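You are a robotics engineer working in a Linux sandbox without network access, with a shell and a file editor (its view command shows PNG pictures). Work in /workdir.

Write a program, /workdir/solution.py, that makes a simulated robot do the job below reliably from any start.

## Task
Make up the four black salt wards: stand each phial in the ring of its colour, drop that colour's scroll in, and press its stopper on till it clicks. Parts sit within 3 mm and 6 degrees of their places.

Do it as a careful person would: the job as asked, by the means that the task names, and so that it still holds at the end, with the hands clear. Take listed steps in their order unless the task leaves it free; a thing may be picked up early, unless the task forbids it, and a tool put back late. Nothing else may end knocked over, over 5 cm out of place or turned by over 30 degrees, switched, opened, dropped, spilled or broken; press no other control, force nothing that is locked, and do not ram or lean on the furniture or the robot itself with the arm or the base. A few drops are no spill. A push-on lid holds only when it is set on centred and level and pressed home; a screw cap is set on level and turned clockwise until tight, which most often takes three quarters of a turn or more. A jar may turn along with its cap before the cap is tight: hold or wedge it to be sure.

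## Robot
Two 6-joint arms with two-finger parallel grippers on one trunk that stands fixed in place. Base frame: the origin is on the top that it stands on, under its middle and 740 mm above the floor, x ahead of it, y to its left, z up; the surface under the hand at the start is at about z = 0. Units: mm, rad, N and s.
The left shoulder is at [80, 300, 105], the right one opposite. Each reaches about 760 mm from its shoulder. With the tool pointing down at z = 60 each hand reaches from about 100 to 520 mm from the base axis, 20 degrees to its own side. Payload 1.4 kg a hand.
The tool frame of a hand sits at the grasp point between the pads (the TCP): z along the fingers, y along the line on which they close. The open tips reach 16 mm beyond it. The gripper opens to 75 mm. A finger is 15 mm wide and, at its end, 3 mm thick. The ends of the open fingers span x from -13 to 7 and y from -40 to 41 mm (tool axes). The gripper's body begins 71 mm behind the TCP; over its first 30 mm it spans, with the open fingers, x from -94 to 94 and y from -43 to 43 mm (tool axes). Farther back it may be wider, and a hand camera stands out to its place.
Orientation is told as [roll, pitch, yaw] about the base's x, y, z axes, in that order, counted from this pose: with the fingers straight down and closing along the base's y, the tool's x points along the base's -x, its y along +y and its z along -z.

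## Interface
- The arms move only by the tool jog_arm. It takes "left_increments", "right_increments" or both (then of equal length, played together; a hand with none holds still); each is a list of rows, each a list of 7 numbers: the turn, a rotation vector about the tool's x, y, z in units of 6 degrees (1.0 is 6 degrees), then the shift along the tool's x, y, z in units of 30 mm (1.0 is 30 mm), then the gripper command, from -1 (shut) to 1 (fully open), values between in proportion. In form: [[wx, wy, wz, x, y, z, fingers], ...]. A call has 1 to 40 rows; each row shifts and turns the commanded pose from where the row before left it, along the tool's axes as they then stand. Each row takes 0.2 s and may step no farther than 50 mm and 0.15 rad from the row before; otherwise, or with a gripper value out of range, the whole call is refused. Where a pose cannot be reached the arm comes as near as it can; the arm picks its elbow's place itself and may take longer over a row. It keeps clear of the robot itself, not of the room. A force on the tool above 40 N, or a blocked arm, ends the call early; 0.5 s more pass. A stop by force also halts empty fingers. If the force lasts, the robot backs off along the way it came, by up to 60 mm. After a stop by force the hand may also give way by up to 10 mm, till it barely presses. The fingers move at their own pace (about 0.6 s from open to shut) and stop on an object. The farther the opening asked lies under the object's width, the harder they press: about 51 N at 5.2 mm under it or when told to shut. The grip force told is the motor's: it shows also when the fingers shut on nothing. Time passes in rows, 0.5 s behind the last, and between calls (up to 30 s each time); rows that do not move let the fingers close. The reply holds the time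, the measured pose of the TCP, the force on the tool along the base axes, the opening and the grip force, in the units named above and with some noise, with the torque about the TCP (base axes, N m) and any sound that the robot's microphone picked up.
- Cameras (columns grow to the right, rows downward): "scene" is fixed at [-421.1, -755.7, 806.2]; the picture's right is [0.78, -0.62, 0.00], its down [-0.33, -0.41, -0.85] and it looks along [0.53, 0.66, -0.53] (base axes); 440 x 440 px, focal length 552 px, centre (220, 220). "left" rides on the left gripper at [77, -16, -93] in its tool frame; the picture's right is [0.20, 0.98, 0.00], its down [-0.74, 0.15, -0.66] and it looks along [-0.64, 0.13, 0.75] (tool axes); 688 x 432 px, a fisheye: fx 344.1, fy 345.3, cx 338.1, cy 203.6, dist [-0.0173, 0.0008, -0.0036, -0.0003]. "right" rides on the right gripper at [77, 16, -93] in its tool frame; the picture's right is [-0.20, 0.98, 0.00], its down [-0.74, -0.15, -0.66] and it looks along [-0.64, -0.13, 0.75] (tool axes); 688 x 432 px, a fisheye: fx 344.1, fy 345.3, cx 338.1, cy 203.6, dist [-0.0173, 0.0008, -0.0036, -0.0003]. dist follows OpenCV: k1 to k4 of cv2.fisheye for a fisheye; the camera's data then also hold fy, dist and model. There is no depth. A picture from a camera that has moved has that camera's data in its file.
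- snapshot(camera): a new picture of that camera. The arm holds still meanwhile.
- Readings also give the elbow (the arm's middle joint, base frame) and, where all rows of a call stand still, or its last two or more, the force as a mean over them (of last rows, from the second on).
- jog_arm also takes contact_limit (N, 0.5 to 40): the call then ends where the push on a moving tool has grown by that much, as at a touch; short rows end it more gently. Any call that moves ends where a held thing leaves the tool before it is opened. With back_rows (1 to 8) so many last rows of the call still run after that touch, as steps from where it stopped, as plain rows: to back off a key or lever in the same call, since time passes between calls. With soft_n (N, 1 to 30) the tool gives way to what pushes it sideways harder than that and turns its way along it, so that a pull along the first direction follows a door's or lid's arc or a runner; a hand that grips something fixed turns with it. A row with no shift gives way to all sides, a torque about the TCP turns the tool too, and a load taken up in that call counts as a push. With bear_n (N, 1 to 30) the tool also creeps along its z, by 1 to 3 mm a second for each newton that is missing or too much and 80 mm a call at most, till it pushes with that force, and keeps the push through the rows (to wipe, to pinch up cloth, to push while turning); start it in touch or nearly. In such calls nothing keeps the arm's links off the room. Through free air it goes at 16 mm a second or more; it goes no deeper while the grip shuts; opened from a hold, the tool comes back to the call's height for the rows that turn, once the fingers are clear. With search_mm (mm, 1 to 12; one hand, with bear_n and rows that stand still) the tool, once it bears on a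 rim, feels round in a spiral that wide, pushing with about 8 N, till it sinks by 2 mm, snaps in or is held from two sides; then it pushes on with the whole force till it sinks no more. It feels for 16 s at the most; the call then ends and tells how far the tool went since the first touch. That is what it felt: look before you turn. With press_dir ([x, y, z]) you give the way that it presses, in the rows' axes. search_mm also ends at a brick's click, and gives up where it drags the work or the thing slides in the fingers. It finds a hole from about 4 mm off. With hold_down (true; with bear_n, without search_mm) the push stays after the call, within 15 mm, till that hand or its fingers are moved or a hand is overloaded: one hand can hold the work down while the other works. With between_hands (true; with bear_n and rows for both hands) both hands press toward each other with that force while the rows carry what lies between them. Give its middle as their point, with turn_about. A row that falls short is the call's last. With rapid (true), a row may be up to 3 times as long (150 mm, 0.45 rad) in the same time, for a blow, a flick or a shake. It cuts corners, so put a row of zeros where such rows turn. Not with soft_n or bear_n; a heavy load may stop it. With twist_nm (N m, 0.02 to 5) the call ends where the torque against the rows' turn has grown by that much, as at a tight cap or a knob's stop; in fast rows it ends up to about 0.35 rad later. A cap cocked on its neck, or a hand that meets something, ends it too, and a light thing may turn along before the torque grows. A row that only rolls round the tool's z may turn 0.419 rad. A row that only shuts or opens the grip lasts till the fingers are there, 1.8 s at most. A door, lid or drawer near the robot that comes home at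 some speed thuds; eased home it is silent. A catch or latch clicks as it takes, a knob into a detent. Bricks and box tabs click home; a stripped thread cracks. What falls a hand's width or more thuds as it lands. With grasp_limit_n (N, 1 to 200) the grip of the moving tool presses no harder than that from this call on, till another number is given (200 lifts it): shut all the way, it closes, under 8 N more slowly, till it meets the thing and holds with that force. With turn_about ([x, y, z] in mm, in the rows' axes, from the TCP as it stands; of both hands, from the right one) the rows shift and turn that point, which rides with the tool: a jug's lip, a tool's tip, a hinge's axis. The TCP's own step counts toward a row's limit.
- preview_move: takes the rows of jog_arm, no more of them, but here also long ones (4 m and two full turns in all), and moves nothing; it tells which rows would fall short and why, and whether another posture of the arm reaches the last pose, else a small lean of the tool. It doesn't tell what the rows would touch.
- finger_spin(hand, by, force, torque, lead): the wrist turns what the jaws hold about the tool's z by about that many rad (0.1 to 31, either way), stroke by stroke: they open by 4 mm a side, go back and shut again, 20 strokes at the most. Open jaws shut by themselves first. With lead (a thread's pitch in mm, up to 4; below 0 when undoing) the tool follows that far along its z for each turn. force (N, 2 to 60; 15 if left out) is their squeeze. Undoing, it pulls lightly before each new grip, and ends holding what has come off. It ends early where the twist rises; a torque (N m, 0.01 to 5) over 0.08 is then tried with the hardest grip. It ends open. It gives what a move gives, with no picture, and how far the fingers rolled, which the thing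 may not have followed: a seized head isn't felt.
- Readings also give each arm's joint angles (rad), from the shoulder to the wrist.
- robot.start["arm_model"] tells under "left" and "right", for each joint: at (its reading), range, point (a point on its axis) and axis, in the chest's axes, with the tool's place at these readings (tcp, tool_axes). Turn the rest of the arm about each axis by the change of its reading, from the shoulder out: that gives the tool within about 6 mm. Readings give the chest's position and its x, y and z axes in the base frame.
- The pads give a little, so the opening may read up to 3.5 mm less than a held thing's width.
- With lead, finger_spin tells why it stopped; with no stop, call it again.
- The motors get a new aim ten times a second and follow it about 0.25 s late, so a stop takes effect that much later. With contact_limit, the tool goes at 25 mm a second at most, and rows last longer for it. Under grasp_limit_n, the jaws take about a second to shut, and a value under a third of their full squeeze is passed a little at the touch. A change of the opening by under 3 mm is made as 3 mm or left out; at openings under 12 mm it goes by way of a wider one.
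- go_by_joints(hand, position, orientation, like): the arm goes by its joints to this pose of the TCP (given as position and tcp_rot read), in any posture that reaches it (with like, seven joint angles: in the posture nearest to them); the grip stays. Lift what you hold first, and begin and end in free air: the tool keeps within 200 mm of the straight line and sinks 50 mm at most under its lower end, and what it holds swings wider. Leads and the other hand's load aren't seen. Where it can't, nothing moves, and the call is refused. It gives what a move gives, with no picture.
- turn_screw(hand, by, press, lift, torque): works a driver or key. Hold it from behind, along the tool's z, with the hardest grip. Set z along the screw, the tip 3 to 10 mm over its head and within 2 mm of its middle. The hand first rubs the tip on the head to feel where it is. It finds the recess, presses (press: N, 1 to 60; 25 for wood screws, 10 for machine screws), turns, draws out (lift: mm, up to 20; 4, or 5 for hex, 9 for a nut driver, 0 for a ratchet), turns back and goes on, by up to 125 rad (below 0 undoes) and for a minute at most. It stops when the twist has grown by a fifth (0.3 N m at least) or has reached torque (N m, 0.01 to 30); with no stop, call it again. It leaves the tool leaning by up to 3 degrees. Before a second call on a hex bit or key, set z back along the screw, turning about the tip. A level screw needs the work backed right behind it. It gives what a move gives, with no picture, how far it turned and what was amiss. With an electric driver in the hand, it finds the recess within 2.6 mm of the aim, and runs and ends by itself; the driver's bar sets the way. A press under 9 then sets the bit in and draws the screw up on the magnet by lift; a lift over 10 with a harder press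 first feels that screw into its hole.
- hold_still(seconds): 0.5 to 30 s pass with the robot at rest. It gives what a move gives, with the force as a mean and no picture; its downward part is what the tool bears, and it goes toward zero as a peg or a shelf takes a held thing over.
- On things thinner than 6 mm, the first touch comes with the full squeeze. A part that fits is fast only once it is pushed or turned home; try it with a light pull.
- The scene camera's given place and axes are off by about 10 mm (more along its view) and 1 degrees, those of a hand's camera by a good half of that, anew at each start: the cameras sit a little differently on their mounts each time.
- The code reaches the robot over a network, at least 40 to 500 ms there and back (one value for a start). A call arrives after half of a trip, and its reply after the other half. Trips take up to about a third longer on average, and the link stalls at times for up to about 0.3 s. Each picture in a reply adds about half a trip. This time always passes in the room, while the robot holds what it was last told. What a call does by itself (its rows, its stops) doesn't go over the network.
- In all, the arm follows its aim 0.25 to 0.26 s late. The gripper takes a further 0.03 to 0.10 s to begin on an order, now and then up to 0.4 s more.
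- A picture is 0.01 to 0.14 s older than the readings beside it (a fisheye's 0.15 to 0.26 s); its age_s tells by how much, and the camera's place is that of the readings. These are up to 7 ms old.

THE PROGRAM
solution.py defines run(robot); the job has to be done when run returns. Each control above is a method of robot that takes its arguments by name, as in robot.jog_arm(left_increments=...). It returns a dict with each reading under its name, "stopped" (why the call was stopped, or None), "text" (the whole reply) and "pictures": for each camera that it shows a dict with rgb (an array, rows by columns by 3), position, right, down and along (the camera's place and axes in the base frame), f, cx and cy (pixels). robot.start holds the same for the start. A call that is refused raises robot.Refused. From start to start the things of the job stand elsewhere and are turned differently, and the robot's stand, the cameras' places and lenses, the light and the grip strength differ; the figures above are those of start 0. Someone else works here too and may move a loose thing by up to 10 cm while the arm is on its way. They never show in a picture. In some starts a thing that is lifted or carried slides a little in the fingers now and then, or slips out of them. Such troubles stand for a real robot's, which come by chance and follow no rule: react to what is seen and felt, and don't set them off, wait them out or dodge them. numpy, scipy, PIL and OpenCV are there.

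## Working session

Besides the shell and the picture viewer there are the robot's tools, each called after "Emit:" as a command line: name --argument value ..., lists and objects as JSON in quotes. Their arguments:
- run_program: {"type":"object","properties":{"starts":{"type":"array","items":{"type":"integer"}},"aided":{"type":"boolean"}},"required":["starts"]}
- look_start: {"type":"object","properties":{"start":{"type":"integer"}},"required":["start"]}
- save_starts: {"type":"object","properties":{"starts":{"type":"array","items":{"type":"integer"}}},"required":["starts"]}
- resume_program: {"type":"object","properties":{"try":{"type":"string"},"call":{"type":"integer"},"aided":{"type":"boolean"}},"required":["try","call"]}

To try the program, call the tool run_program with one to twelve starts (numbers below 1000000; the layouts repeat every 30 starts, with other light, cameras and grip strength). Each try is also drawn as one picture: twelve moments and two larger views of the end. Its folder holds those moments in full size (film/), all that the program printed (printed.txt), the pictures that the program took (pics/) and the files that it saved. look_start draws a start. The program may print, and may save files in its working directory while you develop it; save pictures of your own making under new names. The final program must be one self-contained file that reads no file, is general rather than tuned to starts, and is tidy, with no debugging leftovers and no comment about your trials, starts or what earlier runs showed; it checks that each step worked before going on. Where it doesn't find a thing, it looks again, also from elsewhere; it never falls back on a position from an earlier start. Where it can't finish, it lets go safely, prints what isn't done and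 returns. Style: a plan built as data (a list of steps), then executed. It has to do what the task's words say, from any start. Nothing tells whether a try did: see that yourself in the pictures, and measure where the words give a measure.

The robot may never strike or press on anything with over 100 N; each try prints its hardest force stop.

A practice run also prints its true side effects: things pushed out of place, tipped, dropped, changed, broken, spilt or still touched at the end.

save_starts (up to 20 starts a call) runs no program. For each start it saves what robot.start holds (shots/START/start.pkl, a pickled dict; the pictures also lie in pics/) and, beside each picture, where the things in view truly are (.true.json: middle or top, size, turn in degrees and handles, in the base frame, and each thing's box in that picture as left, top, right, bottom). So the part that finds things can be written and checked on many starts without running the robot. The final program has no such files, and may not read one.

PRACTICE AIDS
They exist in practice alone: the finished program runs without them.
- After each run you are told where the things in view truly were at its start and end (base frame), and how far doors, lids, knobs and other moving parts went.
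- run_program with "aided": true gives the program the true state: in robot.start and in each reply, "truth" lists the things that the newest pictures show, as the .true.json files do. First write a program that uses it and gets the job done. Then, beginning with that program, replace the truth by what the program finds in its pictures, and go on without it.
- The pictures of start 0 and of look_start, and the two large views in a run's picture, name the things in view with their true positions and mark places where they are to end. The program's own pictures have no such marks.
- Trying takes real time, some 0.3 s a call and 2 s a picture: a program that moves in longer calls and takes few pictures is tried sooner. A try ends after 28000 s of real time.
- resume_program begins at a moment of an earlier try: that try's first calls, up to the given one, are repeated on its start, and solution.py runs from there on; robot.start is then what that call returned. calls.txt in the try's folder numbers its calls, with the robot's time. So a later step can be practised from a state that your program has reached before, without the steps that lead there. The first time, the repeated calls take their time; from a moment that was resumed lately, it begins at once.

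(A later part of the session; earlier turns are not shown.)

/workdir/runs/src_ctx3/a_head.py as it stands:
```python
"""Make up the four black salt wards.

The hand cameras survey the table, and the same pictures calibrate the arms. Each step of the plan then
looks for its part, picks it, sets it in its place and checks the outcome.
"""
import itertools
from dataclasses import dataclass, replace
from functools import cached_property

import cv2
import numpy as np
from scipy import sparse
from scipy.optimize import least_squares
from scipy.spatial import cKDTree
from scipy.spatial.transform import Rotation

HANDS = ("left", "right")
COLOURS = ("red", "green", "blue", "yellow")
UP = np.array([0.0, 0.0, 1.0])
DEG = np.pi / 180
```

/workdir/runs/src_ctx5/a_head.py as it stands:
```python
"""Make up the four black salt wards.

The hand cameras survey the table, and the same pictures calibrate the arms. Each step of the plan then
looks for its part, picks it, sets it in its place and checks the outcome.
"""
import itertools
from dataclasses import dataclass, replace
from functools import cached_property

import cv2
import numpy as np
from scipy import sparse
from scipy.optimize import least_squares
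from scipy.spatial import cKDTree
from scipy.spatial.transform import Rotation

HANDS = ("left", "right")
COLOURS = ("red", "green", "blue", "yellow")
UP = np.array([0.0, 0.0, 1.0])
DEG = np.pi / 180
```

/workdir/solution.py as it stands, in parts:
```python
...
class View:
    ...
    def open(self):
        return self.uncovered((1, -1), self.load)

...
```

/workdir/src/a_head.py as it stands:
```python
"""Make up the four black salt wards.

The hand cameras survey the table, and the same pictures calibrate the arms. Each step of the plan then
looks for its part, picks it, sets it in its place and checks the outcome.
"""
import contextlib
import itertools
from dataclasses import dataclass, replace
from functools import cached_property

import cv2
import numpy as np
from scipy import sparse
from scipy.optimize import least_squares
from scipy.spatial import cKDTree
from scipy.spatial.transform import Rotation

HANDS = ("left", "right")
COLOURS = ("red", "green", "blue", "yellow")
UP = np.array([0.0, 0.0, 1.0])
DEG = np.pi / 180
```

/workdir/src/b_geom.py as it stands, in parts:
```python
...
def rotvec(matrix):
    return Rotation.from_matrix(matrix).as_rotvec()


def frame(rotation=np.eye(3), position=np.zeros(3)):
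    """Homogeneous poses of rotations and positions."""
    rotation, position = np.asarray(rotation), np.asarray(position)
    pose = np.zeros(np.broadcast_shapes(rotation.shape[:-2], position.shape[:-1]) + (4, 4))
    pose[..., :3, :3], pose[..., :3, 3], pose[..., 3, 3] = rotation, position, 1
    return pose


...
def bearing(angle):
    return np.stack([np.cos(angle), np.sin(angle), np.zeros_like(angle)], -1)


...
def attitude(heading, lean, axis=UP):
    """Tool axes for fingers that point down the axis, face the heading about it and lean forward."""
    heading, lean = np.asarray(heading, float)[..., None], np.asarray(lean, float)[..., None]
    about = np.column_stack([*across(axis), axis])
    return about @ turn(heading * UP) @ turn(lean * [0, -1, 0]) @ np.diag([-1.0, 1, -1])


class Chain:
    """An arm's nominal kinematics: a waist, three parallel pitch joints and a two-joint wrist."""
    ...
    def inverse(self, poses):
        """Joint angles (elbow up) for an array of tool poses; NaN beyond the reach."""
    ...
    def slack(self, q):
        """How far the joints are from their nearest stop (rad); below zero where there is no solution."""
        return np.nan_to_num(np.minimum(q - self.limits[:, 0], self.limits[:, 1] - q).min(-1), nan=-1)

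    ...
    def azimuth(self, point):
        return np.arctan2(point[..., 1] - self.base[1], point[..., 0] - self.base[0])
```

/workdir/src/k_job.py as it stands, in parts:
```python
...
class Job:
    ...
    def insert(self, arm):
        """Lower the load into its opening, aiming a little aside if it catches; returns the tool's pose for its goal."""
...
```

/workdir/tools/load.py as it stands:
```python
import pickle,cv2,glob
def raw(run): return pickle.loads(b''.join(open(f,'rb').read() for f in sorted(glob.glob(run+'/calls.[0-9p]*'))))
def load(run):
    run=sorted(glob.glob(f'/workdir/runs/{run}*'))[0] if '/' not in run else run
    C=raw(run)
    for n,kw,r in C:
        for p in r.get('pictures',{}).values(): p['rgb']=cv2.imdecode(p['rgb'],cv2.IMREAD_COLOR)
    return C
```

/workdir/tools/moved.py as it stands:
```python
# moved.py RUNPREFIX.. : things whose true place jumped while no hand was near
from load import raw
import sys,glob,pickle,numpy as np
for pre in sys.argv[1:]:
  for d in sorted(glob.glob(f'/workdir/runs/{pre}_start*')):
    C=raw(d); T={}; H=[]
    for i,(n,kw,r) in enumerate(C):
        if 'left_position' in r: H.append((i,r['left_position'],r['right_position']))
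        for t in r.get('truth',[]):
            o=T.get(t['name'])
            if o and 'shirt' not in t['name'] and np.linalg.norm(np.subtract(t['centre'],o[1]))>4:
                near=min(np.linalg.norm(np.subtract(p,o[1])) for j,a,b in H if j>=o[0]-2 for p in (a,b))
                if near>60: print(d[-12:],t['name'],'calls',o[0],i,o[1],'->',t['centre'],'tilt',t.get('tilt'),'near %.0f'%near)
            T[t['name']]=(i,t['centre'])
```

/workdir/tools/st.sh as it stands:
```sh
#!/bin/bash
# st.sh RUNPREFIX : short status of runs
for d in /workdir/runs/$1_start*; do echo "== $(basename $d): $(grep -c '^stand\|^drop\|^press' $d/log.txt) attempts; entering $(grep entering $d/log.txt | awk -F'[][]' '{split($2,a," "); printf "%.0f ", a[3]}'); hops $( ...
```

Emit:
run_program --starts '[0,6,7,9,10,11,14,15]' --aided true

```text
start 0: the program ran to its end; ended at 674 s after 347 calls; force stops 0; side effects: none; picture: runs/017_start0/film.png
truly, at the start (base frame, mm): soapstone holder middle [338.0, 138.0, 16.0], turned -5.0 degrees; green phial middle [381.0, 440.0, 54.0], turned -92.0 degrees; green scroll middle [445.0, -171.0, 36.0], turned 102.0 degrees; yellow phial middle [249.0, 444.0, 54.0], turned -92.0 degrees; yellow scroll middle [410.0, -274.0, 18.0], turned 116.0 degrees; red phial middle [444.0, 348.0, 54.0], turned -92.0 degrees; red scroll middle [188.0, -72.0, 18.0], turned 101.0 degrees; blue phial middle [312.0, 352.0, 54.0], turned -92.0 degrees; blue scroll middle [341.0, -46.0, 18.0], turned -17.0 degrees; green stopper middle [519.0, -170.0, 13.0], turned -74.0 degrees; yellow stopper middle [449.0, -113.0, 30.0], turned 59.0 degrees; red stopper middle [342.0, -232.0, 30.0], turned -147.0 degrees; phial board middle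 [348.0, 401.0, 9.0], turned -92.0 degrees; stopper board middle [360.0, -159.0, 9.0], turned -90.0 degrees; ward set leaflet middle [612.0, 151.0, 133.0], turned -91.0 degrees; purple t-shirt middle [190.0, -490.0, 26.0], its own corners (two of the hem, then the upper outer ends) [[102.0, -443.0, 2.0], [218.0, -561.0, 2.0], [237.0, -539.0, 16.0], [168.0, -416.0, 1.0]], the middle of its top edge [297.0, -554.0, 8.0], 20% lying open
truly, at the end (base frame, mm): soapstone holder middle [338.0, 138.0, 16.0], turned -5.0 degrees; green phial middle [257.0, 145.0, 60.0], turned -158.0 degrees; green scroll middle [256.0, 143.0, 80.0], turned 147.0 degrees; yellow phial middle [311.0, 140.0, 60.0], turned -158.0 degrees; yellow scroll middle [312.0, 141.0, 80.0], turned 177.0 degrees; red phial middle [364.0, 136.0, 60.0], turned -135.0 degrees; red scroll middle [364.0, 134.0, 80.0], turned 143.0 degrees; blue phial middle [419.0, 131.0, 60.0], turned -129.0 degrees; blue scroll middle [419.0, 130.0, 80.0], turned 7.0 degrees; green stopper middle [257.0, 145.0, 113.0], turned 4.0 degrees; yellow stopper middle [311.0, 140.0, 113.0], turned 76.0 degrees; red stopper middle [364.0, 136.0, 113.0], turned -99.0 degrees; blue stopper middle [419.0, 131.0, 113.0], turned 145.0 degrees; purple t-shirt middle [190.0, -490.0, 26.0], its own corners (two of the hem, then the upper outer ends) [[102.0, -443.0, 2.0], [218.0, -561.0, 2.0], [237.0, -539.0, 16.0], [168.0, -416.0, 1.0]], the middle of its top edge [297.0, -554.0, 8.0], 20% lying open; phial board middle [348.0, 401.0, 9.0], turned -92.0 degrees; stopper board middle [360.0, -159.0, 9.0], turned -90.0 degrees
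setback: the green stopper has shifted
setback: the left arm stopped short: out of reach
setback: the right arm stopped short: out of reach

start 6: the program ran to its end; ended at 616 s after 345 calls; force stops 0; side effects: none; picture: runs/017_start6/film.png
truly, at the start (base frame, mm): soapstone holder middle [349.0, -98.0, 16.0], turned 25.0 degrees; green phial middle [390.0, 230.0, 54.0], turned -91.0 degrees; green scroll middle [479.0, -489.0, 18.0], turned -83.0 degrees; yellow phial middle [258.0, 233.0, 54.0], turned -91.0 degrees; yellow scroll middle [467.0, -250.0, 18.0], turned 52.0 degrees; red phial middle [454.0, 139.0, 54.0], turned -91.0 degrees; red scroll middle [157.0, -235.0, 18.0], turned 93.0 degrees; blue phial middle [322.0, 142.0, 54.0], turned -91.0 degrees; blue scroll middle [353.0, -463.0, 18.0], turned -155.0 degrees; green stopper middle [317.0, -245.0, 12.0], turned 150.0 degrees; yellow stopper middle [423.0, -260.0, 12.0], turned 78.0 degrees; red stopper middle [387.0, -338.0, 30.0], turned 93.0 degrees; blue stopper middle [211.0, -482.0, 12.0], turned 9.0 degrees; stopper board middle [360.0, -359.0, 9.0], turned -90.0 degrees; phial board middle [357.0, 191.0, 9.0], turned -91.0 degrees; ward set leaflet middle [632.0, -74.0, 133.0], turned -90.0 degrees
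truly, at the end (base frame, mm): soapstone holder middle [349.0, -98.0, 16.0], turned 25.0 degrees; green phial middle [276.0, -133.0, 60.0], turned -140.0 degrees; green scroll middle [274.0, -133.0, 80.0], turned -15.0 degrees; yellow phial middle [324.0, -110.0, 60.0], turned -127.0 degrees; yellow scroll middle [324.0, -110.0, 80.0], turned 75.0 degrees; red phial middle [373.0, -87.0, 60.0], turned -122.0 degrees; red scroll middle [372.0, -86.0, 80.0], turned 147.0 degrees; blue phial middle [422.0, -63.0, 60.0], turned -116.0 degrees; blue scroll middle [421.0, -63.0, 80.0], turned -95.0 degrees; green stopper middle [276.0, -133.0, 113.0], turned 180.0 degrees; yellow stopper middle [324.0, -110.0, 113.0], turned 65.0 degrees; red stopper middle [373.0, -87.0, 113.0], turned 131.0 degrees; blue stopper middle [422.0, -63.0, 113.0], turned 92.0 degrees; phial board middle [357.0, 191.0, 9.0], turned -91.0 degrees; stopper board middle [360.0, -359.0, 9.0], turned -90.0 degrees
setback: the left arm stopped short: out of reach
setback: the left arm stopped short: out of reach
setback: the left arm stopped short: out of reach
setback: the right arm stopped short: out of reach

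start 7: the program ran to its end; ended at 627 s after 325 calls; force stops 0; side effects: none; picture: runs/017_start7/film.png
truly, at the start (base frame, mm): soapstone holder middle [327.0, 102.0, 16.0], turned -37.0 degrees; green phial middle [392.0, 431.0, 54.0], turned -90.0 degrees; green scroll middle [376.0, -105.0, 36.0], turned -10.0 degrees; yellow phial middle [260.0, 431.0, 54.0], turned -90.0 degrees; yellow scroll middle [333.0, -53.0, 18.0], turned 135.0 degrees; red phial middle [458.0, 341.0, 54.0], turned -90.0 degrees; red scroll middle [195.0, -57.0, 8.0], turned 22.0 degrees; blue phial middle [326.0, 341.0, 54.0], turned -90.0 degrees; blue scroll middle [304.0, -151.0, 36.0], turned -147.0 degrees; green stopper middle [428.0, -127.0, 30.0], turned -108.0 degrees; yellow stopper middle [464.0, -263.0, 12.0], turned -43.0 degrees; red stopper middle [373.0, -202.0, 30.0], turned 127.0 degrees; blue stopper middle [157.0, -177.0, 12.0], turned -46.0 degrees; phial board middle [360.0, 391.0, 9.0], turned -90.0 degrees; stopper board middle [349.0, -157.0, 9.0], turned -90.0 degrees; purple t-shirt middle [190.0, -490.0, 26.0], its own corners (two of the hem, then the upper outer ends) [[102.0, -443.0, 2.0], [218.0, -561.0, 2.0], [237.0, -539.0, 16.0], [168.0, -416.0, 1.0]], the middle of its top edge [297.0, -554.0, 8.0], 20% lying open
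truly, at the end (base frame, mm): soapstone holder middle [327.0, 102.0, 16.0], turned -37.0 degrees; green phial middle [262.0, 150.0, 60.0], turned -150.0 degrees; green scroll middle [264.0, 151.0, 80.0], turned 6.0 degrees; yellow phial middle [305.0, 118.0, 60.0], turned -162.0 degrees; yellow scroll middle [303.0, 119.0, 80.0], turned 148.0 degrees; red phial middle [348.0, 86.0, 60.0], turned -139.0 degrees; red scroll middle [348.0, 88.0, 80.0], turned -59.0 degrees; blue phial middle [392.0, 53.0, 60.0], turned -138.0 degrees; blue scroll middle [393.0, 54.0, 80.0], turned -122.0 degrees; green stopper middle [262.0, 150.0, 113.0], turned -66.0 degrees; yellow stopper middle [305.0, 118.0, 113.0], turned -2.0 degrees; red stopper middle [348.0, 86.0, 113.0], turned 157.0 degrees; blue stopper middle [392.0, 53.0, 113.0], turned 2.0 degrees; stopper board middle [349.0, -157.0, 9.0], turned -90.0 degrees; purple t-shirt middle [190.0, -490.0, 26.0], its own corners (two of the hem, then the upper outer ends) [[102.0, -443.0, 2.0], [218.0, -561.0, 2.0], [237.0, -539.0, 16.0], [168.0, -416.0, 1.0]], the middle of its top edge [297.0, -554.0, 8.0], 20% lying open; phial board middle [360.0, 391.0, 9.0], turned -90.0 degrees
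setback: the left arm stopped short: out of reach
setback: the right arm stopped short: out of reach

start 9: the program ran to its end; ended at 693 s after 352 calls; force stops 0; side effects: none; picture: runs/017_start9/film.png
truly, at the start (base frame, mm): soapstone holder middle [360.0, 142.0, 16.0], turned 5.0 degrees; green phial middle [376.0, 435.0, 54.0], turned -86.0 degrees; green scroll middle [262.0, -75.0, 36.0], turned -176.0 degrees; yellow phial middle [245.0, 426.0, 54.0], turned -86.0 degrees; yellow scroll middle [379.0, -191.0, 36.0], turned -179.0 degrees; red phial middle [448.0, 349.0, 54.0], turned -86.0 degrees; red scroll middle [230.0, -19.0, 8.0], turned 1.0 degrees; blue phial middle [317.0, 340.0, 54.0], turned -86.0 degrees; blue scroll middle [422.0, -34.0, 18.0], turned 127.0 degrees; green stopper middle [434.0, -213.0, 12.0], turned 120.0 degrees; yellow stopper middle [278.0, -30.0, 12.0], turned 21.0 degrees; red stopper middle [363.0, -256.0, 12.0], turned -79.0 degrees; blue stopper middle [266.0, -146.0, 30.0], turned 10.0 degrees; phial board middle [347.0, 393.0, 9.0], turned -86.0 degrees; stopper board middle [327.0, -119.0, 9.0], turned -89.0 degrees; purple t-shirt middle [190.0, -490.0, 26.0], its own corners (two of the hem, then the upper outer ends) [[102.0, -443.0, 2.0], [218.0, -561.0, 2.0], [237.0, -539.0, 16.0], [168.0, -416.0, 1.0]], the middle of its top edge [297.0, -554.0, 8.0], 20% lying open
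truly, at the end (base frame, mm): soapstone holder middle [360.0, 142.0, 16.0], turned 5.0 degrees; green phial middle [279.0, 135.0, 60.0], turned -140.0 degrees; green scroll middle [277.0, 134.0, 80.0], turned -146.0 degrees; yellow phial middle [333.0, 139.0, 60.0], turned -140.0 degrees; yellow scroll middle [332.0, 138.0, 80.0], turned -138.0 degrees; red phial middle [387.0, 145.0, 60.0], turned -120.0 degrees; red scroll middle [388.0, 147.0, 80.0], turned -68.0 degrees; blue phial middle [441.0, 150.0, 60.0], turned -115.0 degrees; blue scroll middle [439.0, 149.0, 80.0], turned 169.0 degrees; green stopper middle [279.0, 135.0, 113.0], turned 95.0 degrees; yellow stopper middle [333.0, 139.0, 113.0], turned 80.0 degrees; red stopper middle [387.0, 145.0, 113.0], turned -44.0 degrees; blue stopper middle [441.0, 149.0, 113.0], turned 51.0 degrees; stopper board middle [327.0, -119.0, 9.0], turned -89.0 degrees; purple t-shirt middle [190.0, -490.0, 26.0], its own corners (two of the hem, then the upper outer ends) [[102.0, -443.0, 2.0], [218.0, -561.0, 2.0], [237.0, -539.0, 16.0], [168.0, -416.0, 1.0]], the middle of its top edge [297.0, -554.0, 8.0], 20% lying open; phial board middle [347.0, 393.0, 9.0], turned -86.0 degrees
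setback: the left arm stopped short: out of reach
setback: the right arm stopped short: out of reach

start 10: the program ran to its end; ended at 771 s after 355 calls; force stops 0; side effects: none; picture: runs/017_start10/film.png
truly, at the start (base frame, mm): soapstone holder middle [307.0, 54.0, 16.0], turned 14.0 degrees; green phial middle [392.0, 381.0, 54.0], turned -90.0 degrees; green scroll middle [359.0, -177.0, 36.0], turned 37.0 degrees; yellow phial middle [260.0, 381.0, 54.0], turned -90.0 degrees; yellow scroll middle [357.0, -108.0, 18.0], turned 47.0 degrees; red phial middle [458.0, 291.0, 54.0], turned -90.0 degrees; red scroll middle [190.0, -171.0, 8.0], turned 90.0 degrees; blue phial middle [326.0, 291.0, 54.0], turned -90.0 degrees; blue scroll middle [340.0, -143.0, 36.0], turned -48.0 degrees; green stopper middle [454.0, -103.0, 12.0], turned -33.0 degrees; yellow stopper middle [328.0, -227.0, 30.0], turned 135.0 degrees; red stopper middle [511.0, -311.0, 12.0], turned 139.0 degrees; blue stopper middle [264.0, -335.0, 12.0], turned -56.0 degrees; phial board middle [360.0, 341.0, 9.0], turned -90.0 degrees; stopper board middle [360.0, -209.0, 9.0], turned -90.0 degrees; ward set leaflet middle [617.0, 112.0, 133.0], turned -90.0 degrees
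truly, at the end (base frame, mm): soapstone holder middle [307.0, 54.0, 16.0], turned 14.0 degrees; green phial middle [228.0, 34.0, 60.0], turned -151.0 degrees; green scroll middle [227.0, 33.0, 80.0], turned 120.0 degrees; yellow phial middle [280.0, 47.0, 60.0], turned -120.0 degrees; yellow scroll middle [282.0, 47.0, 80.0], turned 44.0 degrees; red phial middle [333.0, 60.0, 60.0], turned -120.0 degrees; red scroll middle [334.0, 62.0, 80.0], turned -30.0 degrees; blue phial middle [385.0, 74.0, 60.0], turned -114.0 degrees; blue scroll middle [387.0, 74.0, 80.0], turned -13.0 degrees; green stopper middle [228.0, 34.0, 113.0], turned 3.0 degrees; yellow stopper middle [280.0, 47.0, 113.0], turned 177.0 degrees; red stopper middle [333.0, 60.0, 113.0], turned -162.0 degrees; blue stopper middle [385.0, 74.0, 113.0], turned -32.0 degrees; stopper board middle [360.0, -209.0, 9.0], turned -90.0 degrees; phial board middle [360.0, 341.0, 9.0], turned -90.0 degrees; purple t-shirt middle [190.0, -540.0, 26.0], its own corners (two of the hem, then the upper outer ends) [[102.0, -493.0, 2.0], [218.0, -611.0, 2.0], [237.0, -589.0, 16.0], [168.0, -466.0, 1.0]], the middle of its top edge [297.0, -604.0, 8.0], 20% lying open
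setback: the right arm stopped short: out of reach
setback: the right arm stopped short: out of reach
setback: the left arm stopped short: out of reach
setback: the right arm stopped short: out of reach

start 11: the program ran to its end; ended at 775 s after 405 calls; force stops 0; side effects: none; picture: runs/017_start11/film.png
truly, at the start (base frame, mm): soapstone holder middle [341.0, 134.0, 16.0], turned 176.0 degrees; green phial middle [359.0, 423.0, 54.0], turned -84.0 degrees; green scroll middle [314.0, -62.0, 18.0], turned -113.0 degrees; yellow phial middle [228.0, 409.0, 54.0], turned -84.0 degrees; yellow scroll middle [374.0, -166.0, 36.0], turned -2.0 degrees; red phial middle [435.0, 341.0, 54.0], turned -84.0 degrees; red scroll middle [179.0, -53.0, 18.0], turned -52.0 degrees; blue phial middle [303.0, 327.0, 54.0], turned -84.0 degrees; blue scroll middle [501.0, -196.0, 36.0], turned 85.0 degrees; green stopper middle [428.0, -176.0, 30.0], turned 102.0 degrees; yellow stopper middle [333.0, -288.0, 12.0], turned -90.0 degrees; red stopper middle [447.0, -109.0, 30.0], turned -88.0 degrees; phial board middle [332.0, 380.0, 9.0], turned -84.0 degrees; stopper board middle [360.0, -159.0, 9.0], turned -90.0 degrees; ward set leaflet middle [626.0, 129.0, 133.0], turned -89.0 degrees; purple t-shirt middle [190.0, -490.0, 26.0], its own corners (two of the hem, then the upper outer ends) [[102.0, -443.0, 2.0], [218.0, -561.0, 2.0], [237.0, -539.0, 16.0], [168.0, -416.0, 1.0]], the middle of its top edge [297.0, -554.0, 8.0], 20% lying open
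truly, at the end (base frame, mm): soapstone holder middle [341.0, 134.0, 16.0], turned 176.0 degrees; green phial middle [422.0, 129.0, 60.0], turned -132.0 degrees; green scroll middle [421.0, 129.0, 80.0], turned -89.0 degrees; yellow phial middle [369.0, 132.0, 60.0], turned -144.0 degrees; yellow scroll middle [368.0, 133.0, 80.0], turned 22.0 degrees; red phial middle [314.0, 137.0, 60.0], turned -113.0 degrees; red scroll middle [315.0, 135.0, 80.0], turned -11.0 degrees; blue phial middle [373.0, 41.0, 12.0], turned -130.0 degrees; blue scroll middle [398.0, 21.0, 10.0], turned -130.0 degrees; green stopper middle [422.0, 129.0, 113.0], turned 137.0 degrees; yellow stopper middle [369.0, 132.0, 113.0], turned -66.0 degrees; red stopper middle [314.0, 137.0, 113.0], turned -53.0 degrees; blue stopper middle [381.0, -163.0, 30.0], turned 16.0 degrees; stopper board middle [360.0, -159.0, 9.0], turned -90.0 degrees; phial board middle [332.0, 380.0, 9.0], turned -84.0 degrees; purple t-shirt middle [190.0, -490.0, 26.0], its own corners (two of the hem, then the upper outer ends) [[102.0, -443.0, 2.0], [218.0, -561.0, 2.0], [237.0, -539.0, 16.0], [168.0, -416.0, 1.0]], the middle of its top edge [297.0, -554.0, 8.0], 20% lying open
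setback: the blue stopper has shifted
setback: the left arm finds no free way
setback: the left arm finds no free way
setback: the left arm stopped short: out of reach
setback: the left arm stopped short: out of reach
setback: the left arm stopped short: out of reach
setback: the left arm finds no free way
setback: the left arm finds no free way
setback: the blue stopper did not click
setback: the blue stopper did not click
setback: the left arm stopped short: out of reach
setback: the right arm stopped short: out of reach
not done: stand the blue phial
not done: drop the blue scroll
not done: press the blue stopper

start 14: the program ran to its end; ended at 673 s after 358 calls; force stops 0; side effects: none; picture: runs/017_start14/film.png
truly, at the start (base frame, mm): soapstone holder middle [369.0, 148.0, 16.0], turned -16.0 degrees; green phial middle [382.0, 442.0, 54.0], turned -98.0 degrees; green scroll middle [493.0, -59.0, 18.0], turned 176.0 degrees; yellow phial middle [251.0, 460.0, 54.0], turned -98.0 degrees; yellow scroll middle [381.0, -78.0, 8.0], turned 179.0 degrees; red phial middle [436.0, 344.0, 54.0], turned -98.0 degrees; red scroll middle [160.0, -85.0, 18.0], turned -99.0 degrees; blue phial middle [305.0, 362.0, 54.0], turned -98.0 degrees; blue scroll middle [415.0, -280.0, 18.0], turned 30.0 degrees; green stopper middle [316.0, -151.0, 30.0], turned -29.0 degrees; yellow stopper middle [356.0, -38.0, 12.0], turned 107.0 degrees; red stopper middle [494.0, -162.0, 30.0], turned 24.0 degrees; blue stopper middle [222.0, -183.0, 30.0], turned -59.0 degrees; phial board middle [345.0, 407.0, 9.0], turned -98.0 degrees; stopper board middle [350.0, -175.0, 9.0], turned -91.0 degrees; ward set leaflet middle [617.0, 116.0, 133.0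], turned -90.0 degrees
truly, at the end (base frame, mm): soapstone holder middle [369.0, 148.0, 16.0], turned -16.0 degrees; green phial middle [291.0, 170.0, 60.0], turned -152.0 degrees; green scroll middle [291.0, 171.0, 80.0], turned 171.0 degrees; yellow phial middle [343.0, 155.0, 60.0], turned -164.0 degrees; yellow scroll middle [342.0, 157.0, 80.0], turned 97.0 degrees; red phial middle [395.0, 141.0, 60.0], turned -134.0 degrees; red scroll middle [397.0, 141.0, 80.0], turned -52.0 degrees; blue phial middle [447.0, 126.0, 60.0], turned -169.0 degrees; blue scroll middle [447.0, 124.0, 80.0], turned 66.0 degrees; green stopper middle [291.0, 170.0, 113.0], turned 2.0 degrees; yellow stopper middle [343.0, 155.0, 113.0], turned 131.0 degrees; red stopper middle [395.0, 141.0, 113.0], turned 54.0 degrees; blue stopper middle [447.0, 126.0, 113.0], turned -11.0 degrees; stopper board middle [350.0, -175.0, 9.0], turned -91.0 degrees; purple t-shirt middle [190.0, -490.0, 26.0], its own corners (two of the hem, then the upper outer ends) [[102.0, -443.0, 2.0], [218.0, -561.0, 2.0], [237.0, -539.0, 16.0], [168.0, -416.0, 1.0]], the middle of its top edge [297.0, -554.0, 8.0], 20% lying open; phial board middle [345.0, 407.0, 9.0], turned -98.0 degrees
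setback: the blue phial is not where it was
setback: the left arm stopped short: out of reach
setback: the right arm stopped short: out of reach

start 15: the program ran to its end; ended at 633 s after 327 calls; force stops 0; side effects: none; picture: runs/017_start15/film.png
truly, at the start (base frame, mm): soapstone holder middle [419.0, 113.0, 16.0], turned 107.0 degrees; green phial middle [392.0, 431.0, 54.0], turned -90.0 degrees; green scroll middle [446.0, -285.0, 18.0], turned -167.0 degrees; yellow phial middle [260.0, 431.0, 54.0], turned -90.0 degrees; yellow scroll middle [453.0, -246.0, 18.0], turned 91.0 degrees; red phial middle [458.0, 341.0, 54.0], turned -90.0 degrees; red scroll middle [287.0, -104.0, 36.0], turned -90.0 degrees; blue phial middle [326.0, 341.0, 54.0], turned -90.0 degrees; blue scroll middle [416.0, -47.0, 18.0], turned -161.0 degrees; green stopper middle [305.0, -263.0, 13.0], turned 177.0 degrees; yellow stopper middle [394.0, -159.0, 30.0], turned 105.0 degrees; red stopper middle [385.0, -259.0, 12.0], turned -125.0 degrees; blue stopper middle [197.0, -208.0, 12.0], turned 72.0 degrees; phial board middle [360.0, 391.0, 9.0], turned -90.0 degrees; stopper board middle [360.0, -159.0, 9.0], turned -90.0 degrees; ward set leaflet middle [632.0, 140.0, 133.0], turned -90.0 degrees
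truly, at the end (base frame, mm): soapstone holder middle [419.0, 113.0, 16.0], turned 107.0 degrees; green phial middle [443.0, 36.0, 60.0], turned -144.0 degrees; green scroll middle [445.0, 35.0, 80.0], turned -172.0 degrees; yellow phial middle [427.0, 87.0, 60.0], turned -174.0 degrees; yellow scroll middle [428.0, 87.0, 80.0], turned 140.0 degrees; red phial middle [412.0, 139.0, 60.0], turned -127.0 degrees; red scroll middle [411.0, 140.0, 80.0], turned -54.0 degrees; blue phial middle [396.0, 191.0, 60.0], turned -145.0 degrees; blue scroll middle [395.0, 190.0, 80.0], turned -132.0 degrees; green stopper middle [443.0, 36.0, 113.0], turned -107.0 degrees; yellow stopper middle [427.0, 87.0, 113.0], turned 123.0 degrees; red stopper middle [412.0, 139.0, 113.0], turned -138.0 degrees; blue stopper middle [396.0, 191.0, 113.0], turned 161.0 degrees; stopper board middle [360.0, -159.0, 9.0], turned -90.0 degrees; purple t-shirt middle [190.0, -490.0, 26.0], its own corners (two of the hem, then the upper outer ends) [[102.0, -443.0, 2.0], [218.0, -561.0, 2.0], [237.0, -539.0, 16.0], [168.0, -416.0, 1.0]], the middle of its top edge [297.0, -554.0, 8.0], 20% lying open; phial board middle [360.0, 391.0, 9.0], turned -90.0 degrees
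setback: the left arm stopped short: out of reach
setback: the right arm stopped short: out of reach
```

```bash
cd /workdir; bash tools/st.sh 017 0; grep -h "TEXT" runs/017_*/log.txt | grep -v snap | cut -c1-260 | sed 's/[0-9][0-9.]*/N/g' | sort | uniq -c; python3 - <<'E'
import sys; sys.path.insert(0,'tools')
from load import raw
for r in ('017_start6','017_start10','017_start11'):
    C=raw('runs/'+r)
    for i,(n,kw,x) in enumerate(C):
        if 'reach' in x.get('text','') and i:
            h='left' if 'left_increments' in kw else 'right'
            print(r,i,h,len(kw[h+'_increments']),x[h+'_position'],x[h+'_joint angles'],[l[:230] for l in x['text'].splitlines() if 'reach' in l])
E
```

```text
== 017_start0: 13 attempts; entering -8 -8 -10 -8 -8 -8 -9 -9 -6 3 1 -6 -6 -6 ; hops 13; slid 5
LEFT []
== 017_start10: 14 attempts; entering -6 -7 -10 -6 -6 -9 -10 -7 -6 1 -6 -6 -7 ; hops 17; slid 4
LEFT []
== 017_start11: 21 attempts; entering -8 -8 -8 -8 -8 -11 -9 -9 -0 -7 -6 -6 -6 -8 ; hops 20; slid 2
LEFT [('phial', 'blue'), ('scroll', 'blue'), ('stopper', 'blue')]
== 017_start14: 13 attempts; entering -8 -9 -7 -8 -8 -8 -8 -8 -6 -7 -6 -6 ; hops 16; slid 5
LEFT []
== 017_start15: 12 attempts; entering -7 -8 -7 -7 -9 -12 -8 -11 -6 -5 -6 -7 ; hops 12; slid 4
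LEFT []
== 017_start6: 14 attempts; entering -7 -8 -8 -9 -10 -7 -10 -8 -6 -6 -6 -6 ; hops 14; slid 6
LEFT []
== 017_start7: 12 attempts; entering -8 -9 -8 -7 -8 -9 -8 -9 -7 -6 -6 -6 ; hops 13; slid 2
LEFT []
== 017_start9: 12 attempts; entering -3 -2 -7 -9 -1 -1 -7 -8 -6 -8 -9 -7 -6 -6 -6 -6 ; hops 13; slid 5
LEFT []
      8    TEXT ["left hand out of reach, approached as far as the arm can: row N (row N: the arm would meet the robot's body; short by N mm and N rad)"]
      2    TEXT ["right hand out of reach, approached as far as the arm can: row N (row N: the arm would meet the robot's body; short by N mm and N rad)"]
      1    TEXT ['heard: thud']
      1    TEXT ['left hand out of reach, approached as far as the arm can: row N (row N: joint N at its end (N is at the shoulder); short by N mm and N rad)', 'stops so far: N']
      7    TEXT ['left hand out of reach, approached as far as the arm can: row N (row N: joint N at its end (N is at the shoulder); short by N mm and N rad)']
      2    TEXT ['left hand out of reach, approached as far as the arm can: row N (row N: the arm would meet the other arm; short by N mm and N rad)']
      1    TEXT ['right hand out of reach, approached as far as the arm can: row N (row N: joint N at its end (N is at the shoulder); short by N mm and N rad)', 'stops so far: N']
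      7    TEXT ['right hand out of reach, approached as far as the arm can: row N (row N: joint N at its end (N is at the shoulder); short by N mm and N rad)']
017_start6 155 left 2 [153.5, -234.9, 51.8] [1.372, 0.883, 0.0, 0.873, 0.93, 1.424, -0.243] ['left hand out of reach, approached as far as the arm can: row 1 (row 1: the arm would meet the other arm; short by 8.0 mm and 0.017 rad)']
017_start6 162 left 2 [153.7, -231.2, 53.0] [1.36, 0.915, 0.0, 0.806, 1.014, 1.335, -0.447] ['left hand out of reach, approached as far as the arm can: row 1 (row 1: the arm would meet the other arm; short by 6.0 mm and 0.0 rad)']
017_start6 344 left 11 [193.0, 229.2, 231.5] [0.49, -0.506, 0.0, 1.751, 1.527, 1.574, 0.007] ['left hand out of reach, approached as far as the arm can: row 7 (row 7: joint 4 at its end (1 is at the shoulder); short by 7.0 mm and 0.052 rad)']
017_start6 345 right 19 [209.0, -272.8, 234.3] [0.173, -0.51, 0.0, 1.74, 1.527, 1.564, -0.003] ['right hand out of reach, approached as far as the arm can: row 12 (row 12: joint 4 at its end (1 is at the shoulder); short by 8.0 mm and 0.052 rad)']
017_start10 134 right 4 [177.4, -185.3, 51.7] [1.504, -0.494, 0.0, 2.627, 1.063, 2.004, -1.55] ["right hand out of reach, approached as far as the arm can: row 2 (row 2: the arm would meet the robot's body; short by 8.0 mm and 0.087 rad)"]
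017_start10 136 right 6 [169.6, -180.4, 52.3] [1.583, -0.478, 0.0, 2.621, 1.084, 2.012, -1.546] ["right hand out of reach, approached as far as the arm can: row 4 (row 4: the arm would meet the robot's body; short by 10.0 mm and 0.017 rad)"]
017_start10 354 left 11 [196.6, 235.7, 233.6] [0.428, -0.508, 0.0, 1.742, 1.529, 1.557, -0.014] ['left hand out of reach, approached as far as the arm can: row 7 (row 7: joint 4 at its end (1 is at the shoulder); short by 14.0 mm and 0.087 rad)']
017_start10 355 right 18 [210.2, -293.4, 235.0] [0.028, -0.518, 0.0, 1.744, 1.525, 1.548, -0.033] ['right hand out of reach, approached as far as the arm can: row 10 (row 10: joint 4 at its end (1 is at the shoulder); short by 8.0 mm and 0.052 rad)']
017_start11 278 left 2 [141.6, -225.0, 30.1] [1.335, 0.956, 0.0, 0.82, 1.07, 1.115, -0.857] ["left hand out of reach, approached as far as the arm can: row 1 (row 1: the arm would meet the robot's body; short by 6.0 mm and 0.0 rad)"]
017_start11 318 left 2 [139.5, -222.5, 33.7] [1.377, 0.689, 0.0, 1.323, 0.557, 1.381, -0.204] ["left hand out of reach, approached as far as the arm can: row 1 (row 1: the arm would meet the robot's body; short by 4.0 mm and 0.0 rad)"]
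017_start11 324 left 2 [141.4, -224.1, 35.9] [1.335, 0.942, 0.0, 0.822, 1.075, 1.114, -0.86] ["left hand out of reach, approached as far as the arm can: row 1 (row 1: the arm would meet the robot's body; short by 4.0 mm and 0.0 rad)"]
017_start11 361 left 7 [255.8, 150.4, 113.4] [0.656, -0.545, 0.0, 2.354, 0.679, 1.592, 0.056] ["left hand out of reach, approached as far as the arm can: row 5 (row 5: the arm would meet the robot's body; short by 4.0 mm and 0.017 rad)"]
017_start11 362 left 7 [255.9, 150.4, 113.4] [0.656, -0.545, 0.0, 2.354, 0.679, 1.592, 0.056] ["left hand out of reach, approached as far as the arm can: row 1 (row 1: the arm would meet the robot's body; short by 6.0 mm and 0.017 rad)"]
017_start11 363 left 7 [255.9, 150.4, 113.4] [0.656, -0.545, 0.0, 2.354, 0.679, 1.592, 0.056] ["left hand out of reach, approached as far as the arm can: row 1 (row 1: the arm would meet the robot's body; short by 5.0 mm and 0.017 rad)"]
017_start11 364 left 7 [255.9, 150.4, 113.4] [0.656, -0.545, 0.0, 2.354, 0.679, 1.592, 0.056] ["left hand out of reach, approached as far as the arm can: row 1 (row 1: the arm would meet the robot's body; short by 5.0 mm and 0.017 rad)"]
017_start11 380 left 7 [169.2, 218.6, 51.6] [0.379, -0.333, 0.0, 2.409, 1.115, 1.196, -0.681] ["left hand out of reach, approached as far as the arm can: row 4 (row 4: the arm would meet the robot's body; short by 4.0 mm and 0.017 rad)"]
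017_start11 404 left 11 [196.8, 235.0, 233.4] [0.435, -0.511, 0.0, 1.745, 1.524, 1.564, 0.002] ['left hand out of reach, approached as far as the arm can: row 7 (row 7: joint 4 at its end (1 is at the shoulder); short by 14.0 mm and 0.087 rad)']
017_start11 405 right 19 [209.0, -272.7, 233.9] [0.175, -0.51, 0.0, 1.742, 1.525, 1.562, -0.007] ['right hand out of reach, approached as far as the arm can: row 12 (row 12: joint 4 at its end (1 is at the shoulder); short by 7.0 mm and 0.052 rad)']
```

```bash
cd /workdir && grep -n "press blue" -A400 runs/017_start11/log.txt | grep -v "view\|votes\| load (\|route room [12][0-9]\|   miss" | cut -c1-150 | head -170; cd tools; python3 moved.py 017
```

```text
292:press blue 262
293-   hop blue stopper left lean 20 cost 0.0 direct 0.0 to [262.2 140.8 116.    0.    0.    1. ]
295-   route room 32.0 rows 29
297-   found blue stopper 0.88 [ 134.02 -240.55   14.      0.      0.      1.  ]
298-   grasp shift [-33.4 -54.3  -0.5] at [ 133.  -237.3   23.9] [ 134.11 -240.57   13.99   -0.      0.01    1.  ]
299-  SETBACK the blue stopper has shifted
300:press blue 266
301-   hop blue stopper left lean 25 cost 0.5 direct 0.5 to [262.2 140.8 116.    0.    0.    1. ]
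302-   route room -4.6 rows 17
303-  SETBACK the left arm finds no free way
304-   route room 36.4 rows 18
306-   route room 48.2 rows 13
308-   route room 33.1 rows 11
321:press blue 273
322-   hop blue stopper left lean 30 cost 1.9 direct 1.9 to [262.2 140.9 115.9   0.    0.    1. ]
323-   route room -3.0 rows 22
324-  SETBACK the left arm finds no free way
325:press blue 273
326-   hop blue stopper left lean 30 cost 2.9 direct 2.9 to [262.2 140.9 115.9   0.    0.    1. ]
327-   route room 6.7 rows 21
329-   grasp shift [-0.3  0.2  0.1] at [ 136.8 -236.5   23.2] [ 133.41 -240.23   14.11    0.      0.01    1.  ]
330-   TEXT ["left hand out of reach, approached as far as the arm can: row 1 (row 1: the arm would meet the robot's body; short by 6.0 mm and 0.0 rad
331-  SETBACK the left arm stopped short: out of reach
334-   route room 45.9 rows 13
336-   route room 33.1 rows 11
351-press yellow 286
352-   hop yellow stopper right lean 35 cost 1.5 direct 1.5 to [370.4 132.4 116.    0.    0.    1. ]
353-   route room 33.7 rows 16
354-   route room 31.4 rows 13
356-   grasp shift [-0.1  0.  -0. ] at [ 327.1 -289.1   23.1] [ 332.79 -288.06   14.43   -0.01    0.02    1.  ]
357-   at grasp [-0.2  0.1  0. ]
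358-   gripped 25.8 54.9 [-1.1 -0.1  1. ]
361-   route room 34.8 rows 20
364-   aim [-24.4 -17.6  67.9] lean 37 [370.3 132.4 116. ]
367-   trust 2.5
368-   aim [ 0.1 -1.1 22.1] lean 37 [370.3 132.4 116. ]
370-   entering (0, 0) [ 0.7  0.6 -6.1] 2.0
371-   TEXT ['heard: snap']
372-   bear 10 [-3.5 -2.5 -2.3] [0.4, 0.8, 11.1] 25.6 snap
373-   eased [-2.6 -1.3  0.5] 1.9
375-   in place [ 0.08 -0.14  0.23  0.01  0.   -0.  ]
377-   route room 56.2 rows 8
379-   route room 33.1 rows 11
393:press blue 314
394-   hop blue stopper left lean 35 cost 4.4 direct 4.4 to [262.2 141.  115.8   0.    0.    1. ]
395-   route room 4.5 rows 23
397-   grasp shift [-0.2 -0.1  0.1] at [ 133.7 -234.3   22.8] [ 133.1  -240.08   14.16   -0.      0.      1.  ]
398-   TEXT ["left hand out of reach, approached as far as the arm can: row 1 (row 1: the arm would meet the robot's body; short by 4.0 mm and 0.0 rad
399-  SETBACK the left arm stopped short: out of reach
400:press blue 320
401-   hop blue stopper left lean 30 cost 5.5 direct 5.5 to [262.2 141.  115.8   0.    0.    1. ]
402-   route room 6.6 rows 11
404-   grasp shift [-0.4  0.3  0.1] at [ 136.  -236.    23.4] [ 132.65 -239.77   14.24    0.      0.      1.  ]
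405-   TEXT ["left hand out of reach, approached as far as the arm can: row 1 (row 1: the arm would meet the robot's body; short by 4.0 mm and 0.0 rad
406-  SETBACK the left arm stopped short: out of reach
409-   route room 46.8 rows 13
411-   route room 33.2 rows 11
423:press blue 332
424-   hop blue stopper left lean 25 cost 6.6 direct 6.6 to [262.2 141.  115.8   0.    0.    1. ]
425-   route room -8.9 rows 22
426-  SETBACK the left arm finds no free way
427:press blue 332
428-   hop blue stopper left lean 30 cost 7.7 direct 7.7 to [262.2 141.  115.8   0.    0.    1. ]
429-   route room -4.0 rows 23
430-  SETBACK the left arm finds no free way
431-   route room 34.1 rows 3
433-   route room 32.6 rows 11
435-   route room 48.5 rows 13
445-   route room 53.7 rows 3
447-   route room 48.1 rows 12
449-   route room 33.2 rows 11
460:press blue 344
461-   hop blue stopper left lean 40 cost 8.1 direct 8.1 to [262.2 141.  115.8   0.    0.    1. ]
464-   grasp shift [ 0.2 -0.1  0. ] at [ 138.1 -236.    22.4] [ 132.89 -239.8    14.28    0.      0.      1.  ]
465-   at grasp [ 0.6 -0.2  0.7]
466-   gripped 26.0 55.0 [0.3 0.4 1. ]
472-   slid? (0, 0, 0) 0.91 1.03 [ 0.23  0.11  0.1  -0.01  0.    0.01]
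474-   aim [-27.1  17.7  66.1] lean 40 [262.2 141.  115.8]
477-   trust 4.5
478-   aim [-1.   1.5 19. ] lean 41 [262.2 141.  115.8]
481-   entering (0, 0) [ 1.8 -1.  -6.5] 2.3
482-   bear 10 [-0.9  1.6 -2.2] [0.8, 0.5, 10.5] 26.0 
483-   TEXT ["left hand out of reach, approached as far as the arm can: row 5 (row 5: the arm would meet the robot's body; short by 4.0 mm and 0.017 r
484-   bear 18 [-1.5  3.7 -4.5] [0.3, 0.6, 15.6] 26.0 
485-   TEXT ["left hand out of reach, approached as far as the arm can: row 1 (row 1: the arm would meet the robot's body; short by 6.0 mm and 0.017 r
486-   bear 25 [-1.5  3.6 -4.5] [-0.5, 0.2, 15.5] 26.0 
487-   TEXT ["left hand out of reach, approached as far as the arm can: row 1 (row 1: the arm would meet the robot's body; short by 5.0 mm and 0.017 r
488-   bear 31 [-1.5  3.6 -4.5] [0.0, 1.2, 16.3] 26.0 
489-   TEXT ["left hand out of reach, approached as far as the arm can: row 1 (row 1: the arm would meet the robot's body; short by 5.0 mm and 0.017 r
490-   bear 37 [-1.5  3.6 -4.5] [-1.1, 0.0, 16.3] 26.0 
491-   TEXT ['heard: thud']
492-   eased [ 42.3 -34.3  87.6] 1.2
493-  SETBACK the blue stopper did not click
494:press blue 366
495-   route room 38.9 rows 12
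498-   aim [ 16.6  11.7 138.7] lean 42 [262.2 141.  115.8]
501-   trust 1.0
502-   aim [ 17.2 -15.2  56.5] lean 42 [262.2 141.  115.8]
508-   entering (0, 0) [-0.7 -0.2 -8. ] 1.2
509-   bear 10 [-24.4  20.5 -27. ] [0.1, 0.1, -0.2] 26.0 
510-   bear 18 [-48.7  39.9 -48.2] [-0.4, -0.4, -1.0] 26.0 
511-   bear 25 [-70.4  56.9 -62.1] [-1.0, 0.2, 0.7] 26.0 
512-   bear 31 [-89.8  73.1 -70.6] [-0.4, -1.1, -0.6] 26.0 
513-   TEXT ["left hand out of reach, approached as far as the arm can: row 4 (row 4: the arm would meet the robot's body; short by 4.0 mm and 0.017 r
514-   eased [-4.4  5.4 -7.6] 1.5
515-  SETBACK the blue stopper did not click
519-   set down [ 1.9 -2.6  0.2] 0.7810249675906654
521-   found blue stopper 0.77 [ 382.48 -164.04   32.      0.      0.      1.  ]
526-   route room 34.3 rows 11
533-  inspect forgets blue phial
540-  inspect forgets blue scroll
544-   route room 66.5 rows 3
546-   route room 33.1 rows 11
556-   route room 56.0 rows 13
557-   route room 51.9 rows 10
558-   TEXT ['left hand out of reach, approached as far as the arm can: row 7 (row 7: joint 4 at its end (1 is at the shoulder); short by 14.0 mm and 
559-  SETBACK the left arm stopped short: out of reach
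560-   route room 49.1 rows 18
561-   TEXT ['right hand out of reach, approached as far as the arm can: row 12 (row 12: joint 4 at its end (1 is at the shoulder); short by 7.0 mm an
562-  SETBACK the right arm stopped short: out of reach
563-LEFT [('phial', 'blue'), ('scroll', 'blue'), ('stopper', 'blue')]
```

```bash
cd /workdir && cat src/a_head.py src/b_geom.py > solution.py && cat >> solution.py <<'E'

import pickle
def run(robot):
    st=robot.start; out=[]
    ch=Chain(st["arm_model"]["left"], np.array(st["chest position"]))
    now=frame(Rotation.from_euler("xyz", st["left_tcp_rot"]).as_matrix()*[-1,1,-1], st["left_position"])
    def probe(tag,poses):
        poses=np.array(poses); ok=ch.slack(ch.inverse(poses))>0.5*DEG
        if not ok.any(): return
        i=ok.argmax(); poses=poses[i:]; ok=ok[i:]; poses=poses[:ok.argmin()] if not ok.all() else poses
        rows=[]
        for a,b in itertools.pairwise([now,*poses]):
            s=np.linalg.inv(a)@b; rows.append([*rotvec(s[:3,:3])/(6*DEG),*s[:3,3]/30,0.2])
        try: r=robot.preview_move(left_increments=np.array(rows).tolist()); r={k:v for k,v in r.items() if k not in('pictures','truth')}
        except robot.Refused as e: r={'text':'REFUSED '+str(e)}
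        out.append((tag,poses,r))
    for lean in range(-40,71,10):
        for spin in (0,45,-45,90,-90):
            for z in (20,70,120):
                probe(('own',lean,spin,z),[frame(attitude(spin*DEG,lean*DEG),ch.base+[r,0,z]) for r in range(330,90,-6)])
    for name,c in (('other',np.array([ch.base[0],-300,0])),('trunk',np.zeros(3))):
        for az in (10,40,70):
            for z in (20,60,110):
                for lean,spin in ((20,0),(30,50),(30,-50),(0,0)):
                    P=[c+r*bearing(np.array(az*DEG))+z*UP for r in range(260,26,-6)]
                    probe((name,lean,spin,z,az),[frame(attitude(ch.azimuth(p)+spin*DEG,lean*DEG),p) for p in P])
    pickle.dump(({k:v for k,v in st.items()},out),open('probe.pkl','wb'))
    print(len(out))
E
```

```text
(no output)
```

Emit:
run_program --starts '[0]' --aided true

```text
start 0: the program ran to its end; ended at 65 s after 216 calls; force stops 0; side effects: none; picture: runs/018_start0/film.png
truly, at the start (base frame, mm): soapstone holder middle [338.0, 138.0, 16.0], turned -5.0 degrees; green phial middle [381.0, 440.0, 54.0], turned -92.0 degrees; green scroll middle [445.0, -171.0, 36.0], turned 102.0 degrees; yellow phial middle [249.0, 444.0, 54.0], turned -92.0 degrees; yellow scroll middle [410.0, -274.0, 18.0], turned 116.0 degrees; red phial middle [444.0, 348.0, 54.0], turned -92.0 degrees; red scroll middle [188.0, -72.0, 18.0], turned 101.0 degrees; blue phial middle [312.0, 352.0, 54.0], turned -92.0 degrees; blue scroll middle [341.0, -46.0, 18.0], turned -17.0 degrees; green stopper middle [519.0, -170.0, 13.0], turned -74.0 degrees; yellow stopper middle [449.0, -113.0, 30.0], turned 59.0 degrees; red stopper middle [342.0, -232.0, 30.0], turned -147.0 degrees; phial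 board middle [348.0, 401.0, 9.0], turned -92.0 degrees; stopper board middle [360.0, -159.0, 9.0], turned -90.0 degrees; ward set leaflet middle [612.0, 151.0, 133.0], turned -91.0 degrees; purple t-shirt middle [190.0, -490.0, 26.0], its own corners (two of the hem, then the upper outer ends) [[102.0, -443.0, 2.0], [218.0, -561.0, 2.0], [237.0, -539.0, 16.0], [168.0, -416.0, 1.0]], the middle of its top edge [297.0, -554.0, 8.0], 20% lying open
truly, at the end (base frame, mm): soapstone holder middle [338.0, 138.0, 16.0], turned -5.0 degrees; green phial middle [381.0, 440.0, 54.0], turned -92.0 degrees; green scroll middle [445.0, -171.0, 36.0], turned 102.0 degrees; yellow phial middle [249.0, 444.0, 54.0], turned -92.0 degrees; yellow scroll middle [410.0, -274.0, 18.0], turned 116.0 degrees; red phial middle [444.0, 348.0, 54.0], turned -92.0 degrees; red scroll middle [188.0, -72.0, 18.0], turned 101.0 degrees; blue phial middle [312.0, 352.0, 54.0], turned -92.0 degrees; blue scroll middle [341.0, -46.0, 18.0], turned -17.0 degrees; green stopper middle [519.0, -170.0, 13.0], turned -74.0 degrees; yellow stopper middle [449.0, -113.0, 30.0], turned 59.0 degrees; red stopper middle [342.0, -232.0, 30.0], turned -147.0 degrees; phial board middle [348.0, 401.0, 9.0], turned -92.0 degrees; stopper board middle [360.0, -159.0, 9.0], turned -90.0 degrees; ward set leaflet middle [612.0, 151.0, 133.0], turned -91.0 degrees; purple t-shirt middle [190.0, -490.0, 26.0], its own corners (two of the hem, then the upper outer ends) [[102.0, -443.0, 2.0], [218.0, -561.0, 2.0], [237.0, -539.0, 16.0], [168.0, -416.0, 1.0]], the middle of its top edge [297.0, -554.0, 8.0], 20% lying open
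216
```

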